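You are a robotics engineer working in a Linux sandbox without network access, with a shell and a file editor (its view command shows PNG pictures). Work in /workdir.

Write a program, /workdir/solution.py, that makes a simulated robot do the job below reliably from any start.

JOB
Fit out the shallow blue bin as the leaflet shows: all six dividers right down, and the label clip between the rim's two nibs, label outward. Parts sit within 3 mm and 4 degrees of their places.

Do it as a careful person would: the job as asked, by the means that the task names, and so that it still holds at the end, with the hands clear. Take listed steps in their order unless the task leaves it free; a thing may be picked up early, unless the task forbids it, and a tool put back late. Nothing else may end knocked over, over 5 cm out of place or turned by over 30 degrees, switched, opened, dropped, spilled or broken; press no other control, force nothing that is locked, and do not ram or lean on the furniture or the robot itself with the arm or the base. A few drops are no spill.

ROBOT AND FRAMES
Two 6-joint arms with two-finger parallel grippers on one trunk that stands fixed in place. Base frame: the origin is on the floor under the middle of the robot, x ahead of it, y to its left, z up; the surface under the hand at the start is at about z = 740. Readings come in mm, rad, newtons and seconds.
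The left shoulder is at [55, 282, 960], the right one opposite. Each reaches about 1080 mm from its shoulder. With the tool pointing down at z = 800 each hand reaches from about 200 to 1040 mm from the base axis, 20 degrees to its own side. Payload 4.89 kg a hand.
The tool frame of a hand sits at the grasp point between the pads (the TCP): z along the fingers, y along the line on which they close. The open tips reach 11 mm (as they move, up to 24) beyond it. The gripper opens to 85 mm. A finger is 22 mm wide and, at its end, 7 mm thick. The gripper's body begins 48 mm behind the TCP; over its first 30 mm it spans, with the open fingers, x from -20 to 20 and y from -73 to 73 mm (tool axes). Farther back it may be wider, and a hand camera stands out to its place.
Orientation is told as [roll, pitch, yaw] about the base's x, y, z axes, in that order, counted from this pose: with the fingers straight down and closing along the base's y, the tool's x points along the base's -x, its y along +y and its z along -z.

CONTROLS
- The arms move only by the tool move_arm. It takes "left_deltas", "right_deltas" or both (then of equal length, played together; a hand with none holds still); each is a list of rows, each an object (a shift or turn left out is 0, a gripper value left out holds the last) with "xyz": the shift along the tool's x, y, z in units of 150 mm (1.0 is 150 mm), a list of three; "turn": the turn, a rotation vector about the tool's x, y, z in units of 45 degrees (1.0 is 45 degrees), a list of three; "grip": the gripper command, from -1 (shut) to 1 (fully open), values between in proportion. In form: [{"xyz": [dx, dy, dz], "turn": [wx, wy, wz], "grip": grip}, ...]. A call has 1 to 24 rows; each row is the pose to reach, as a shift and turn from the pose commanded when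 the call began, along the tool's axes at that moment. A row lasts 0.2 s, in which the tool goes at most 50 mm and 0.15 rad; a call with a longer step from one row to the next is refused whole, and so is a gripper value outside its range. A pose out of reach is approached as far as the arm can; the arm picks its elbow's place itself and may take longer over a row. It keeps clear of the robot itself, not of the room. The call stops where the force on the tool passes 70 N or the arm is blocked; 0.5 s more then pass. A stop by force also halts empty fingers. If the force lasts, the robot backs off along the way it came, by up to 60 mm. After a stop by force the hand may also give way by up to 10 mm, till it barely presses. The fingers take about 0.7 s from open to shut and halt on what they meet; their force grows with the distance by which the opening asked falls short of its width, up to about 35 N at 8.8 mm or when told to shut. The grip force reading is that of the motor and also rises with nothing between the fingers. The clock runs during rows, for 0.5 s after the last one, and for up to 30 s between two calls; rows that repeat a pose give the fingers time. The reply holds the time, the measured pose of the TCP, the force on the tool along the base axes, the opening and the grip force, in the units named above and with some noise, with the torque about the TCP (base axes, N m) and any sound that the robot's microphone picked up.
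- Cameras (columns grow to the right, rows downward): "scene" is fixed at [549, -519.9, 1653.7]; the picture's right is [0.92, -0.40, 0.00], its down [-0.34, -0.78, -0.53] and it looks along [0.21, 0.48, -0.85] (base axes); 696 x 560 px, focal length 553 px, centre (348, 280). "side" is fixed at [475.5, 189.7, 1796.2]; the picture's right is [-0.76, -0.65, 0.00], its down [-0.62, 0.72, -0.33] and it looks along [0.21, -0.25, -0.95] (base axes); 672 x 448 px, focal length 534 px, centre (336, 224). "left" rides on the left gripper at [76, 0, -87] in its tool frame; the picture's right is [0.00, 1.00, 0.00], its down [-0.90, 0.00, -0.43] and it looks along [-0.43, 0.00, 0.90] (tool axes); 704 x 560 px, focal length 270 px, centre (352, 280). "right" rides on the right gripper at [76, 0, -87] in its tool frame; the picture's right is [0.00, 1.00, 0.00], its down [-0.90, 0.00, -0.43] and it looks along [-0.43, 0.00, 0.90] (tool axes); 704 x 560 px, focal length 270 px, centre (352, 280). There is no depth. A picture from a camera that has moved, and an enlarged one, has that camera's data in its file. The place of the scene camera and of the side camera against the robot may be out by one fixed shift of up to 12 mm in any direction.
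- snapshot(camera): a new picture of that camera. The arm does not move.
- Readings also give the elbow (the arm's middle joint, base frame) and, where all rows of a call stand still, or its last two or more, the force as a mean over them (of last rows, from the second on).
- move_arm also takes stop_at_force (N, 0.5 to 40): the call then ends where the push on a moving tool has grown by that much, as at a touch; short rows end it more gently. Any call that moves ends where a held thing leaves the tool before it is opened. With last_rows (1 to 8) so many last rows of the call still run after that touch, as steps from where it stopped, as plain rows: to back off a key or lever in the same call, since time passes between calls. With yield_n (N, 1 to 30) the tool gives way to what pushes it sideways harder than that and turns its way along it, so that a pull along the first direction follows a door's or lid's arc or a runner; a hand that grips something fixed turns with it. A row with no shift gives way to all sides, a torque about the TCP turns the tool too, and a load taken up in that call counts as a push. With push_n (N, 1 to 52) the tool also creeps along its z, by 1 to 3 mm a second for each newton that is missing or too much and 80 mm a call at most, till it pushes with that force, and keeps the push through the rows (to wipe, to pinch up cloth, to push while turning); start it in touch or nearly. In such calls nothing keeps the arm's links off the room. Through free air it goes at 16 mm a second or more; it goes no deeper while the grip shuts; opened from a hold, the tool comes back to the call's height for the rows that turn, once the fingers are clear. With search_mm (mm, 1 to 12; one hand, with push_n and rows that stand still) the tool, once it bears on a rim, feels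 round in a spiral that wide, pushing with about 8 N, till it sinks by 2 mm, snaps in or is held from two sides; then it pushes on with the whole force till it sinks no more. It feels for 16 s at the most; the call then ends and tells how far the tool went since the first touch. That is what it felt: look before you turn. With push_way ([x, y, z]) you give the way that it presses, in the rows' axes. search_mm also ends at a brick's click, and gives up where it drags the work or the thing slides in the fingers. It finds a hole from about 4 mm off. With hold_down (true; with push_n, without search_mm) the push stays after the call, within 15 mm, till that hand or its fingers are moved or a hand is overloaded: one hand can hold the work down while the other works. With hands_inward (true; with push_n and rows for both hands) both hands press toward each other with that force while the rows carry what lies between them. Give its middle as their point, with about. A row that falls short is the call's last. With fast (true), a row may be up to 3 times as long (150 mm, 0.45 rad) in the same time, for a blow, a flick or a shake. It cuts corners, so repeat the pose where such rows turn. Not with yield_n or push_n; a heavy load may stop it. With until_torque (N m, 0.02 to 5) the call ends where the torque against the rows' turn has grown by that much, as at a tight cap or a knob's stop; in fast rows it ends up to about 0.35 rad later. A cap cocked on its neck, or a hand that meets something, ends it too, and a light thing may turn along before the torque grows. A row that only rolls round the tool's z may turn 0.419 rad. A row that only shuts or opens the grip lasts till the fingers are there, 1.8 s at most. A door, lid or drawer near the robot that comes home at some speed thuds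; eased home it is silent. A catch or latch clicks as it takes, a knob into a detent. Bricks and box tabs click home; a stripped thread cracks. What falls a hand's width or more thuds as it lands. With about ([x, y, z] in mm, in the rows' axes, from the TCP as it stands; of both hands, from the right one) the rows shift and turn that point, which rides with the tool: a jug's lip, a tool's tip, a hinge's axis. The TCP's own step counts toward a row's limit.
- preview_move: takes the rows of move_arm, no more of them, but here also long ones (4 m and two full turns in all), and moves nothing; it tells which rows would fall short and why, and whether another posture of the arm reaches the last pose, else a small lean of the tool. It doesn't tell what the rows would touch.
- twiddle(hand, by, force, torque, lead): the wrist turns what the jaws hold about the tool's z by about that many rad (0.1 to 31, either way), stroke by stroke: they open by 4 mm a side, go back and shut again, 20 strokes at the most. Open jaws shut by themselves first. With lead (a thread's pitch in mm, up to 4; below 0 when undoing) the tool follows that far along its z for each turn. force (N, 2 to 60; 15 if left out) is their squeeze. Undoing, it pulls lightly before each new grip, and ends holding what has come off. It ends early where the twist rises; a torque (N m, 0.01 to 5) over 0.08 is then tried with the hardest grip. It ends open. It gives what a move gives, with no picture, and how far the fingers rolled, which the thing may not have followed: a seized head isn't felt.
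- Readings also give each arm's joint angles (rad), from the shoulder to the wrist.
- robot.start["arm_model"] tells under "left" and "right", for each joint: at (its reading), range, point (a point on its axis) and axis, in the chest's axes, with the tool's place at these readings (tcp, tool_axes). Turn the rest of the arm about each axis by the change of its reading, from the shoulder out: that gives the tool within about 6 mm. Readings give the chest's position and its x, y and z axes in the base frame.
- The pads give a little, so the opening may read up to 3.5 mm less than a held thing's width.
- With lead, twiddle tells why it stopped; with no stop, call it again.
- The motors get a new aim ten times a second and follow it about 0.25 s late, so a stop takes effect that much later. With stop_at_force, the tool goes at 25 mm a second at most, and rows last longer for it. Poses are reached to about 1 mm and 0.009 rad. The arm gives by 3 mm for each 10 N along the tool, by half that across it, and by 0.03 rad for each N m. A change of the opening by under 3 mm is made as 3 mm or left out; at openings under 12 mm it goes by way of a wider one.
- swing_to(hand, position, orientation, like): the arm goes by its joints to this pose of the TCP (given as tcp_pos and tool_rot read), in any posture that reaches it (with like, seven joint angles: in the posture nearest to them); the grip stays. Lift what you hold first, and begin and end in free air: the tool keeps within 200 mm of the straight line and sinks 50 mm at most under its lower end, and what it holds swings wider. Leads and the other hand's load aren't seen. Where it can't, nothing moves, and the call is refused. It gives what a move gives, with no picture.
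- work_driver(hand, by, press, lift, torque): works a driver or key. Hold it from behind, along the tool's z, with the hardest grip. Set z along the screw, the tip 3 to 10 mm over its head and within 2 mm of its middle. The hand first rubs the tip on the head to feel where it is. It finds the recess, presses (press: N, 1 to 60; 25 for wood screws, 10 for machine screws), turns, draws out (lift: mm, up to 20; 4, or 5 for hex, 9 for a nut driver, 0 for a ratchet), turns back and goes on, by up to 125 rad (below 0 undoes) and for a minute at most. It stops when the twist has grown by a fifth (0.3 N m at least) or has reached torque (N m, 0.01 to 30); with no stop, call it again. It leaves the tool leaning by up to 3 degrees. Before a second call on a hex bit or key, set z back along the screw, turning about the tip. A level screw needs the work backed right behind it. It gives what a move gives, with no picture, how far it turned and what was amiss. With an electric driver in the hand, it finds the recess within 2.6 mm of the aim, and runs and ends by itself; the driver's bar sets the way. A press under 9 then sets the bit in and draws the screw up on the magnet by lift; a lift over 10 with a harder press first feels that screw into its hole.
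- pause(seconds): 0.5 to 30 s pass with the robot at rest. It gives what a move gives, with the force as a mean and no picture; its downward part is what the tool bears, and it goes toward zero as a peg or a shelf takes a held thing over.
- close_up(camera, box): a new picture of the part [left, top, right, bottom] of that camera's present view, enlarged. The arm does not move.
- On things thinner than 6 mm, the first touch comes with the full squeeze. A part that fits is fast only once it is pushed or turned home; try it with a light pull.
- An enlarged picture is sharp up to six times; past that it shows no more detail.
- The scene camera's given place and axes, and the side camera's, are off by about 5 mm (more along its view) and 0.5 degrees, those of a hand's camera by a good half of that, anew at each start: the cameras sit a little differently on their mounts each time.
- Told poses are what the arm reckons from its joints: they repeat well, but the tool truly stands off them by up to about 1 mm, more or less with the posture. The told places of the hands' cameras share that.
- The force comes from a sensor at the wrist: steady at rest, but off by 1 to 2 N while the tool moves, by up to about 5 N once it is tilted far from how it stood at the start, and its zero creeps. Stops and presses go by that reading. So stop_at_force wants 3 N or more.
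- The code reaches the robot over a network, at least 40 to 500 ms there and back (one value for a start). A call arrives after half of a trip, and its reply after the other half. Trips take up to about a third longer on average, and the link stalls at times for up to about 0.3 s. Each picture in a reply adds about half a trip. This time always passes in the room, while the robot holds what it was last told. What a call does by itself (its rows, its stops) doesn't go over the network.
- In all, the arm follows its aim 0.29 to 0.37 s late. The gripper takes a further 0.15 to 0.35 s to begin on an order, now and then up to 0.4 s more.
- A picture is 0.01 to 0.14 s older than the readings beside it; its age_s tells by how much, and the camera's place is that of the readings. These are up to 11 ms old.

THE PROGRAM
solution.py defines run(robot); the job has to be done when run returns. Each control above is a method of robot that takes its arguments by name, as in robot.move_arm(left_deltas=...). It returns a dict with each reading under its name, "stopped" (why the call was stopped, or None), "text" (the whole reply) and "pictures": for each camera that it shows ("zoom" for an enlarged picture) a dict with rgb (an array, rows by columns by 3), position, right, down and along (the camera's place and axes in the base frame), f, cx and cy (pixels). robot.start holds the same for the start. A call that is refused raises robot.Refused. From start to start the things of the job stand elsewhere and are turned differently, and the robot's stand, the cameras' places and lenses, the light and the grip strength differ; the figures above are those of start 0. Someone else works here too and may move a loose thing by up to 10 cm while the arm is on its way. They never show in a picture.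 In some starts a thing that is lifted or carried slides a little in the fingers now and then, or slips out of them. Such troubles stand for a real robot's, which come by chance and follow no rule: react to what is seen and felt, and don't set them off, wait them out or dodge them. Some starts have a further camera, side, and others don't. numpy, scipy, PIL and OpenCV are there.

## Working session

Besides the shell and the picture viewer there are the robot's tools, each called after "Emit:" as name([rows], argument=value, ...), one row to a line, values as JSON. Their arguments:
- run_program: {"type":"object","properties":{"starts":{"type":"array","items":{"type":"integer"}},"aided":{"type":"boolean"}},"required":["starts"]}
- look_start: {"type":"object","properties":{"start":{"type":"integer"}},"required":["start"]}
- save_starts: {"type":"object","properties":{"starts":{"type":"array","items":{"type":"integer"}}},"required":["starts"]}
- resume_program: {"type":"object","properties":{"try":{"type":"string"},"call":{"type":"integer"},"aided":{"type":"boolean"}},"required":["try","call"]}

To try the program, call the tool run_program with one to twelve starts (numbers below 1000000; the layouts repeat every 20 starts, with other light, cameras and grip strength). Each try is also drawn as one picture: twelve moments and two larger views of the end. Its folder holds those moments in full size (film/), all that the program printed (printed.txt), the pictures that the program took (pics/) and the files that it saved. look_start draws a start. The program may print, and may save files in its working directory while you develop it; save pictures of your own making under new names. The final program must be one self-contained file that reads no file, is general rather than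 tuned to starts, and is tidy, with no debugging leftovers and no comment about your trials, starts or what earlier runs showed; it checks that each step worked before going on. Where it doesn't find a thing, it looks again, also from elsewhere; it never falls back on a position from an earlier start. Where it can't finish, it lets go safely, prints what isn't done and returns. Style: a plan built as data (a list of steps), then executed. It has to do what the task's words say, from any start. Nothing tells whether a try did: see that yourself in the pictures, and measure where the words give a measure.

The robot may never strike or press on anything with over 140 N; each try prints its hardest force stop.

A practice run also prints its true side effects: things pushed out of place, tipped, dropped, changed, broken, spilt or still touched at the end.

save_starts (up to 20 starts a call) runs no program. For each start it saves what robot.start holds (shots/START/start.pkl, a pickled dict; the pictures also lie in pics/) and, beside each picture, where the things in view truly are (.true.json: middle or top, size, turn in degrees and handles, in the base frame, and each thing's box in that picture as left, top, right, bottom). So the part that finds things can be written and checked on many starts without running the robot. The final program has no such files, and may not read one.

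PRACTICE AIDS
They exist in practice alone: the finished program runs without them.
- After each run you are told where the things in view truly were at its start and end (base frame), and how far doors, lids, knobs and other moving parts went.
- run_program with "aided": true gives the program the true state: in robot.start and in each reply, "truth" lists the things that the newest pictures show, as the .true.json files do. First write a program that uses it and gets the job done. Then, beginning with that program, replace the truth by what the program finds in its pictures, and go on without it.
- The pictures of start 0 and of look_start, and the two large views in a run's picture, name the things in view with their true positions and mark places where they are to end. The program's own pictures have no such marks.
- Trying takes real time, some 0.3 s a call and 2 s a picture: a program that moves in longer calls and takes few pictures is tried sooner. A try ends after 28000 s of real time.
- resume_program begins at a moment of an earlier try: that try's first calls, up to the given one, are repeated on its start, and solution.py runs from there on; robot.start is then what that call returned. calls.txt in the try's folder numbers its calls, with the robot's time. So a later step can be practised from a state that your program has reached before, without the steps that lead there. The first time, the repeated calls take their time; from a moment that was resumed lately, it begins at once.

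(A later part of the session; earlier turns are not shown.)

Emit:
run_program(starts=[0,1,2,3,4,6,11,12,13,15,16,19], aided=true)

```text
start 0: the program crashed; ended at 101 s after 47 calls; force stops 0; side effects: grid clip on the floor; picture: runs/008_start0/film.png
truly, at the start (base frame, mm): shallow kitting bin middle [764.0, 69.0, 778.0], turned 167.0 degrees; long divider middle [742.0, 244.0, 770.0], turned -2.0 degrees; long divider middle [760.0, 292.0, 774.0], turned 0.0 degrees; short divider middle [760.0, -175.0, 774.0], turned 0.0 degrees; short divider middle [760.0, -225.0, 774.0], turned 0.0 degrees; short divider middle [760.0, -275.0, 774.0], turned 0.0 degrees; short divider middle [760.0, -325.0, 774.0], turned 0.0 degrees; label clip middle [681.0, 415.0, 756.0], turned 86.0 degrees
truly, at the end (base frame, mm): shallow kitting bin middle [764.0, 69.0, 778.0], turned 167.0 degrees; long divider middle [742.0, 244.0, 770.0], turned -2.0 degrees; long divider middle [760.0, 292.0, 774.0], turned 0.0 degrees; short divider middle [760.0, -175.0, 774.0], turned 0.0 degrees; short divider middle [760.0, -225.0, 774.0], turned 0.0 degrees; short divider middle [760.0, -275.0, 774.0], turned 0.0 degrees; short divider middle [760.0, -325.0, 774.0], turned 0.0 degrees; label clip middle [-65.0, 261.0, 9.0], turned -42.0 degrees
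Traceback (most recent call last):
  File "solution.py", line 296, in run
    scatter(L,clip,rng.uniform(0,.35),'dclip')
    ~~~~~~~^^^^^^^^^^^^^^^^^^^^^^^^^^^^^^^^^^^
  File "solution.py", line 295, in scatter
    if 'clip' in tag: survey(A,T('clip')[0]['centre'] if T('clip') else c,tag+'z',230,50)
                      ~~~~~~^^^^^^^^^^^^^^^^^^^^^^^^^^^^^^^^^^^^^^^^^^^^^^^^^^^^^^^^^^^^^
  File "solution.py", line 282, in survey
    for az in (100,180,260): look(A,np.array(c,float),az,62,dist,tag,radius)
                             ~~~~^^^^^^^^^^^^^^^^^^^^^^^^^^^^^^^^^^^^^^^^^^^
  File "solution.py", line 271, in look
    A.follow(A.route([tools[i]],45),85,rest=2)
    ~~~~~~~~^^^^^^^^^^^^^^^^^^^^^^^^^^^^^^^^^^
  File "solution.py", line 224, in follow
    reply = self.robot.move_arm(**{f"{self.side}_deltas": rows}, **options)
  File "solution.py", line 260, in move_arm
    last['r']=robot.move_arm(**k); return last['r']
              ~~~~~~~~~~~~~~^^^^^
Refused: row 1 steps farther than a row can; nothing moved

start 1: the program ran to its end; ended at 188 s after 101 calls; force stops 0; side effects: none; picture: runs/008_start1/film.png
truly, at the start (base frame, mm): shallow kitting bin middle [855.0, 113.0, 778.0], turned 25.0 degrees; long divider middle [888.0, 426.0, 770.0], turned -6.0 degrees; long divider middle [860.0, 342.0, 774.0], turned 0.0 degrees; short divider middle [860.0, -125.0, 774.0], turned 0.0 degrees; short divider middle [860.0, -175.0, 774.0], turned 0.0 degrees; short divider middle [860.0, -225.0, 774.0], turned 0.0 degrees; short divider middle [860.0, -275.0, 774.0], turned 0.0 degrees; label clip middle [697.0, 408.0, 756.0], turned 158.0 degrees
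truly, at the end (base frame, mm): shallow kitting bin middle [855.0, 112.0, 778.0], turned 25.0 degrees; long divider middle [855.0, 292.0, 741.0], turned 0.0 degrees; long divider middle [860.0, 292.0, 747.0], turned 2.0 degrees; short divider middle [863.0, -72.0, 741.0], turned -3.0 degrees; short divider middle [860.0, -159.0, 790.0], turned -3.0 degrees; short divider middle [860.0, -225.0, 774.0], turned 0.0 degrees; short divider middle [860.0, -275.0, 774.0], turned 0.0 degrees; label clip middle [721.0, 271.0, 752.0], turned 178.0 degrees

start 2: the program ran to its end; ended at 177 s after 89 calls; force stops 0; side effects: none; picture: runs/008_start2/film.png
truly, at the start (base frame, mm): shallow kitting bin middle [880.0, 67.0, 778.0], turned -45.0 degrees; long divider middle [808.0, 382.0, 770.0], turned 14.0 degrees; long divider middle [837.0, 255.0, 765.0], turned 0.0 degrees; short divider middle [860.0, -175.0, 774.0], turned 0.0 degrees; short divider middle [860.0, -225.0, 774.0], turned 0.0 degrees; short divider middle [860.0, -275.0, 774.0], turned 0.0 degrees; short divider middle [860.0, -325.0, 774.0], turned 0.0 degrees; label clip middle [791.0, 471.0, 756.0], turned 43.0 degrees
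truly, at the end (base frame, mm): shallow kitting bin middle [880.0, 67.0, 778.0], turned -45.0 degrees; long divider middle [801.0, 411.0, 741.0], turned 14.0 degrees; long divider middle [837.0, 255.0, 765.0], turned 0.0 degrees; short divider middle [835.0, -107.0, 754.0], turned -18.0 degrees; short divider middle [877.0, -129.0, 752.0], turned -4.0 degrees; short divider middle [860.0, -275.0, 774.0], turned 0.0 degrees; short divider middle [860.0, -325.0, 774.0], turned 0.0 degrees; label clip middle [843.0, 343.0, 764.0], turned -54.0 degrees

start 3: the program ran to its end; ended at 187 s after 101 calls; force stops 0; side effects: none; picture: runs/008_start3/film.png
truly, at the start (base frame, mm): shallow kitting bin middle [834.0, 37.0, 778.0], turned -2.0 degrees; long divider middle [810.0, 298.0, 774.0], turned 0.0 degrees; long divider middle [799.0, 179.0, 770.0], turned -1.0 degrees; short divider middle [810.0, -225.0, 774.0], turned 0.0 degrees; short divider middle [810.0, -275.0, 774.0], turned 0.0 degrees; short divider middle [810.0, -325.0, 774.0], turned 0.0 degrees; short divider middle [810.0, -375.0, 774.0], turned 0.0 degrees; label clip middle [825.0, 385.0, 756.0], turned 151.0 degrees
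truly, at the end (base frame, mm): shallow kitting bin middle [834.0, 37.0, 778.0], turned -2.0 degrees; long divider middle [797.0, 353.0, 741.0], turned 3.0 degrees; long divider middle [833.0, 40.0, 807.0], turned -2.0 degrees; short divider middle [887.0, -140.0, 741.0], turned 14.0 degrees; short divider middle [828.0, -273.0, 761.0], turned 9.0 degrees; short divider middle [810.0, -325.0, 774.0], turned 0.0 degrees; short divider middle [810.0, -375.0, 774.0], turned 0.0 degrees; label clip middle [831.0, 235.0, 753.0], turned -97.0 degrees

start 4: the program ran to its end; ended at 186 s after 101 calls; force stops 0; side effects: none; picture: runs/008_start4/film.png
truly, at the start (base frame, mm): shallow kitting bin middle [908.0, 114.0, 778.0], turned -179.0 degrees; long divider middle [830.0, 429.0, 770.0], turned 10.0 degrees; long divider middle [882.0, 285.0, 770.0], turned 9.0 degrees; short divider middle [860.0, -125.0, 774.0], turned 0.0 degrees; short divider middle [860.0, -175.0, 774.0], turned 0.0 degrees; short divider middle [860.0, -225.0, 774.0], turned 0.0 degrees; short divider middle [860.0, -275.0, 774.0], turned 0.0 degrees; label clip middle [740.0, 607.0, 756.0], turned -77.0 degrees
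truly, at the end (base frame, mm): shallow kitting bin middle [908.0, 114.0, 778.0], turned -179.0 degrees; long divider middle [841.0, 382.0, 790.0], turned 9.0 degrees; long divider middle [890.0, 258.0, 741.0], turned 0.0 degrees; short divider middle [854.0, -49.0, 744.0], turned -18.0 degrees; short divider middle [862.0, -55.0, 741.0], turned 13.0 degrees; short divider middle [860.0, -225.0, 774.0], turned 0.0 degrees; short divider middle [860.0, -275.0, 774.0], turned 0.0 degrees; label clip middle [768.0, 535.0, 756.0], turned -66.0 degrees

start 6: the program ran to its end; ended at 165 s after 89 calls; force stops 0; side effects: none; picture: runs/008_start6/film.png
truly, at the start (base frame, mm): shallow kitting bin middle [873.0, 84.0, 778.0], turned -143.0 degrees; long divider middle [860.0, 398.0, 774.0], turned 0.0 degrees; long divider middle [928.0, 286.0, 741.0], turned 18.0 degrees; short divider middle [860.0, -125.0, 774.0], turned 0.0 degrees; short divider middle [860.0, -175.0, 774.0], turned 0.0 degrees; short divider middle [860.0, -225.0, 774.0], turned 0.0 degrees; short divider middle [860.0, -275.0, 774.0], turned 0.0 degrees; label clip middle [827.0, 485.0, 756.0], turned -81.0 degrees
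truly, at the end (base frame, mm): shallow kitting bin middle [873.0, 84.0, 778.0], turned -143.0 degrees; long divider middle [861.0, 372.0, 790.0], turned 3.0 degrees; long divider middle [928.0, 286.0, 741.0], turned 18.0 degrees; short divider middle [860.0, 64.0, 745.0], turned -2.0 degrees; short divider middle [922.0, -165.0, 761.0], turned -4.0 degrees; short divider middle [860.0, -225.0, 774.0], turned 0.0 degrees; short divider middle [860.0, -275.0, 774.0], turned 0.0 degrees; label clip middle [803.0, 286.0, 761.0], turned 101.0 degrees

start 11: the program ran to its end; ended at 187 s after 101 calls; force stops 0; side effects: none; picture: runs/008_start11/film.png
truly, at the start (base frame, mm): shallow kitting bin middle [847.0, 144.0, 778.0], turned 121.0 degrees; long divider middle [796.0, 482.0, 770.0], turned -8.0 degrees; long divider middle [810.0, 392.0, 774.0], turned 0.0 degrees; short divider middle [810.0, -75.0, 774.0], turned 0.0 degrees; short divider middle [810.0, -125.0, 774.0], turned 0.0 degrees; short divider middle [810.0, -175.0, 774.0], turned 0.0 degrees; short divider middle [810.0, -225.0, 774.0], turned 0.0 degrees; label clip middle [877.0, 581.0, 756.0], turned -180.0 degrees
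truly, at the end (base frame, mm): shallow kitting bin middle [847.0, 144.0, 778.0], turned 121.0 degrees; long divider middle [808.0, 458.0, 761.0], turned 0.0 degrees; long divider middle [826.0, 226.0, 792.0], turned -47.0 degrees; short divider middle [809.0, -60.0, 761.0], turned 1.0 degrees; short divider middle [732.0, 4.0, 744.0], turned -27.0 degrees; short divider middle [810.0, -175.0, 774.0], turned 0.0 degrees; short divider middle [810.0, -225.0, 774.0], turned 0.0 degrees; label clip middle [871.0, 500.0, 756.0], turned -177.0 degrees

start 12: the program ran to its end; ended at 223 s after 101 calls; force stops 0; side effects: none; picture: runs/008_start12/film.png
truly, at the start (base frame, mm): shallow kitting bin middle [892.0, 115.0, 778.0], turned -96.0 degrees; long divider middle [860.0, 398.0, 774.0], turned 0.0 degrees; long divider middle [841.0, 294.0, 770.0], turned -1.0 degrees; short divider middle [860.0, -125.0, 774.0], turned 0.0 degrees; short divider middle [860.0, -175.0, 774.0], turned 0.0 degrees; short divider middle [860.0, -225.0, 774.0], turned 0.0 degrees; short divider middle [860.0, -275.0, 774.0], turned 0.0 degrees; label clip middle [812.0, 547.0, 756.0], turned -48.0 degrees
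truly, at the end (base frame, mm): shallow kitting bin middle [892.0, 111.0, 778.0], turned -96.0 degrees; long divider middle [874.0, 382.0, 762.0], turned -6.0 degrees; long divider middle [843.0, 294.0, 748.0], turned 0.0 degrees; short divider middle [881.0, 11.0, 792.0], turned -17.0 degrees; short divider middle [855.0, -68.0, 741.0], turned -6.0 degrees; short divider middle [860.0, -225.0, 774.0], turned 0.0 degrees; short divider middle [860.0, -275.0, 774.0], turned 0.0 degrees; label clip middle [843.0, 430.0, 751.0], turned 2.0 degrees

start 13: the program ran to its end; ended at 194 s after 101 calls; force stops 0; side effects: none; picture: runs/008_start13/film.png
truly, at the start (base frame, mm): shallow kitting bin middle [815.0, 34.0, 778.0], turned 162.0 degrees; long divider middle [926.0, 325.0, 770.0], turned -13.0 degrees; long divider middle [814.0, 212.0, 770.0], turned 4.0 degrees; short divider middle [810.0, -225.0, 774.0], turned 0.0 degrees; short divider middle [810.0, -275.0, 774.0], turned 0.0 degrees; short divider middle [810.0, -325.0, 774.0], turned 0.0 degrees; short divider middle [810.0, -375.0, 774.0], turned 0.0 degrees; label clip middle [805.0, 464.0, 756.0], turned -111.0 degrees
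truly, at the end (base frame, mm): shallow kitting bin middle [815.0, 34.0, 778.0], turned 162.0 degrees; long divider middle [932.0, 354.0, 741.0], turned -13.0 degrees; long divider middle [813.0, 186.0, 770.0], turned 1.0 degrees; short divider middle [825.0, -169.0, 744.0], turned 2.0 degrees; short divider middle [797.0, -145.0, 741.0], turned 13.0 degrees; short divider middle [810.0, -325.0, 774.0], turned 0.0 degrees; short divider middle [810.0, -375.0, 774.0], turned 0.0 degrees; label clip middle [801.0, 302.0, 753.0], turned -151.0 degrees

start 15: the program ran to its end; ended at 198 s after 101 calls; force stops 0; side effects: none; picture: runs/008_start15/film.png
truly, at the start (base frame, mm): shallow kitting bin middle [656.0, 122.0, 778.0], turned 46.0 degrees; long divider middle [631.0, 356.0, 770.0], turned -7.0 degrees; long divider middle [660.0, 392.0, 774.0], turned 0.0 degrees; short divider middle [660.0, -75.0, 774.0], turned 0.0 degrees; short divider middle [660.0, -125.0, 774.0], turned 0.0 degrees; short divider middle [660.0, -175.0, 774.0], turned 0.0 degrees; short divider middle [660.0, -225.0, 774.0], turned 0.0 degrees; label clip middle [558.0, 521.0, 756.0], turned 27.0 degrees
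truly, at the end (base frame, mm): shallow kitting bin middle [653.0, 124.0, 778.0], turned 45.0 degrees; long divider middle [610.0, 311.0, 749.0], turned 12.0 degrees; long divider middle [651.0, 325.0, 756.0], turned 18.0 degrees; short divider middle [660.0, -75.0, 774.0], turned 0.0 degrees; short divider middle [756.0, -37.0, 752.0], turned -9.0 degrees; short divider middle [660.0, -175.0, 774.0], turned 0.0 degrees; short divider middle [660.0, -225.0, 774.0], turned 0.0 degrees; label clip middle [562.0, 503.0, 756.0], turned 28.0 degrees

start 16: the program ran to its end; ended at 211 s after 101 calls; force stops 0; side effects: none; picture: runs/008_start16/film.png
truly, at the start (base frame, mm): shallow kitting bin middle [803.0, 130.0, 778.0], turned -78.0 degrees; long divider middle [759.0, 484.0, 770.0], turned 15.0 degrees; long divider middle [879.0, 329.0, 770.0], turned 3.0 degrees; short divider middle [810.0, -75.0, 774.0], turned 0.0 degrees; short divider middle [810.0, -125.0, 774.0], turned 0.0 degrees; short divider middle [810.0, -175.0, 774.0], turned 0.0 degrees; short divider middle [810.0, -225.0, 774.0], turned 0.0 degrees; label clip middle [741.0, 564.0, 756.0], turned 91.0 degrees
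truly, at the end (base frame, mm): shallow kitting bin middle [803.0, 130.0, 778.0], turned -79.0 degrees; long divider middle [787.0, 347.0, 753.0], turned -1.0 degrees; long divider middle [879.0, 338.0, 741.0], turned 8.0 degrees; short divider middle [826.0, 9.0, 810.0], turned 4.0 degrees; short divider middle [821.0, 38.0, 775.0], turned 7.0 degrees; short divider middle [810.0, -175.0, 774.0], turned 0.0 degrees; short divider middle [810.0, -225.0, 774.0], turned 0.0 degrees; label clip middle [742.0, 553.0, 756.0], turned 91.0 degrees

start 19: the program ran to its end; ended at 182 s after 101 calls; force stops 0; side effects: none; picture: runs/008_start19/film.png
truly, at the start (base frame, mm): shallow kitting bin middle [691.0, 118.0, 778.0], turned -138.0 degrees; long divider middle [698.0, 435.0, 770.0], turned -5.0 degrees; long divider middle [660.0, 342.0, 774.0], turned 0.0 degrees; short divider middle [660.0, -125.0, 774.0], turned 0.0 degrees; short divider middle [660.0, -175.0, 774.0], turned 0.0 degrees; short divider middle [660.0, -225.0, 774.0], turned 0.0 degrees; short divider middle [660.0, -275.0, 774.0], turned 0.0 degrees; label clip middle [697.0, 541.0, 756.0], turned -155.0 degrees
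truly, at the end (base frame, mm): shallow kitting bin middle [691.0, 119.0, 778.0], turned -138.0 degrees; long divider middle [696.0, 433.0, 758.0], turned 26.0 degrees; long divider middle [663.0, 316.0, 770.0], turned 4.0 degrees; short divider middle [701.0, 126.0, 777.0], turned -34.0 degrees; short divider middle [670.0, -78.0, 750.0], turned 0.0 degrees; short divider middle [660.0, -225.0, 774.0], turned 0.0 degrees; short divider middle [660.0, -275.0, 774.0], turned 0.0 degrees; label clip middle [545.0, 471.0, 749.0], turned 80.0 degrees
```

```bash
cd /workdir; ls runs/008_start0; head -20 runs/008_start0/log.txt; df -h . | tail -1
```

```text
calls.txt
film
film.png
log.txt
pics
printed.txt
solution.py
bin miss [-0.38 -0.63 -0.59]
['stopped', 'text', 'taken', 'truth', 'pictures']
bin miss [-0.53 -0.5   0.01]
bin miss [-0.78 -0.07 -0.19]
long miss [-0.38 -0.03  0.51]
long miss [-0.23 -0.1   0.01]
long miss [0.12 0.13 0.31]
clip miss [ 0.18 -0.41  0.18]
clip miss [ 0.31 -0.1   0.38]
clip miss [-0.12 -0.09 -0.32]
bin miss [-0.09  0.09  0.41]
bin miss [-0.53  0.1   0.21]
bin miss [-0.18  0.03  0.11]
short miss [ 0.02 -0.13 -0.19]
short miss [-0.43  0.4   0.61]
short miss [-0.08  0.53  0.01]
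dclip miss [-0.13 -0.05  0.11]
dclip miss [ 0.32 -0.32  0.01]
dclip miss [-0.43 -0.2  -0.09]
/dev/vda        252G  2.2G   79G   3% /
```

```bash
cd /workdir; cat > /tmp/a.py <<'E'
import pickle,cv2,numpy as np
ims=[]
for s,tag,k in ((1,'bin',0),(3,'long',1),(12,'long',2),(2,'dlong0',0),(4,'dlong1',1),(11,'dlong1',2),(15,'dlong1',1),(16,'dshort0',0),(3,'dshort0',1),(19,'dclipz',0),(13,'dclipz',1),(6,'dclipz',2)):
    d=[x for x in pickle.load(open(f'runs/008_start{s}/data.pkl','rb'))['data'] if x['tag']==tag][k]
    ims.append(cv2.resize(cv2.imdecode(d['pic']['rgb'],1)[...,::-1],None,fx=.7,fy=.7,interpolation=cv2.INTER_AREA))
cv2.imwrite('view/a.png',np.vstack([np.hstack(ims[i:i+4]) for i in (0,4,8)]))
E
python3 /tmp/a.py
```

```text
(no output)
```

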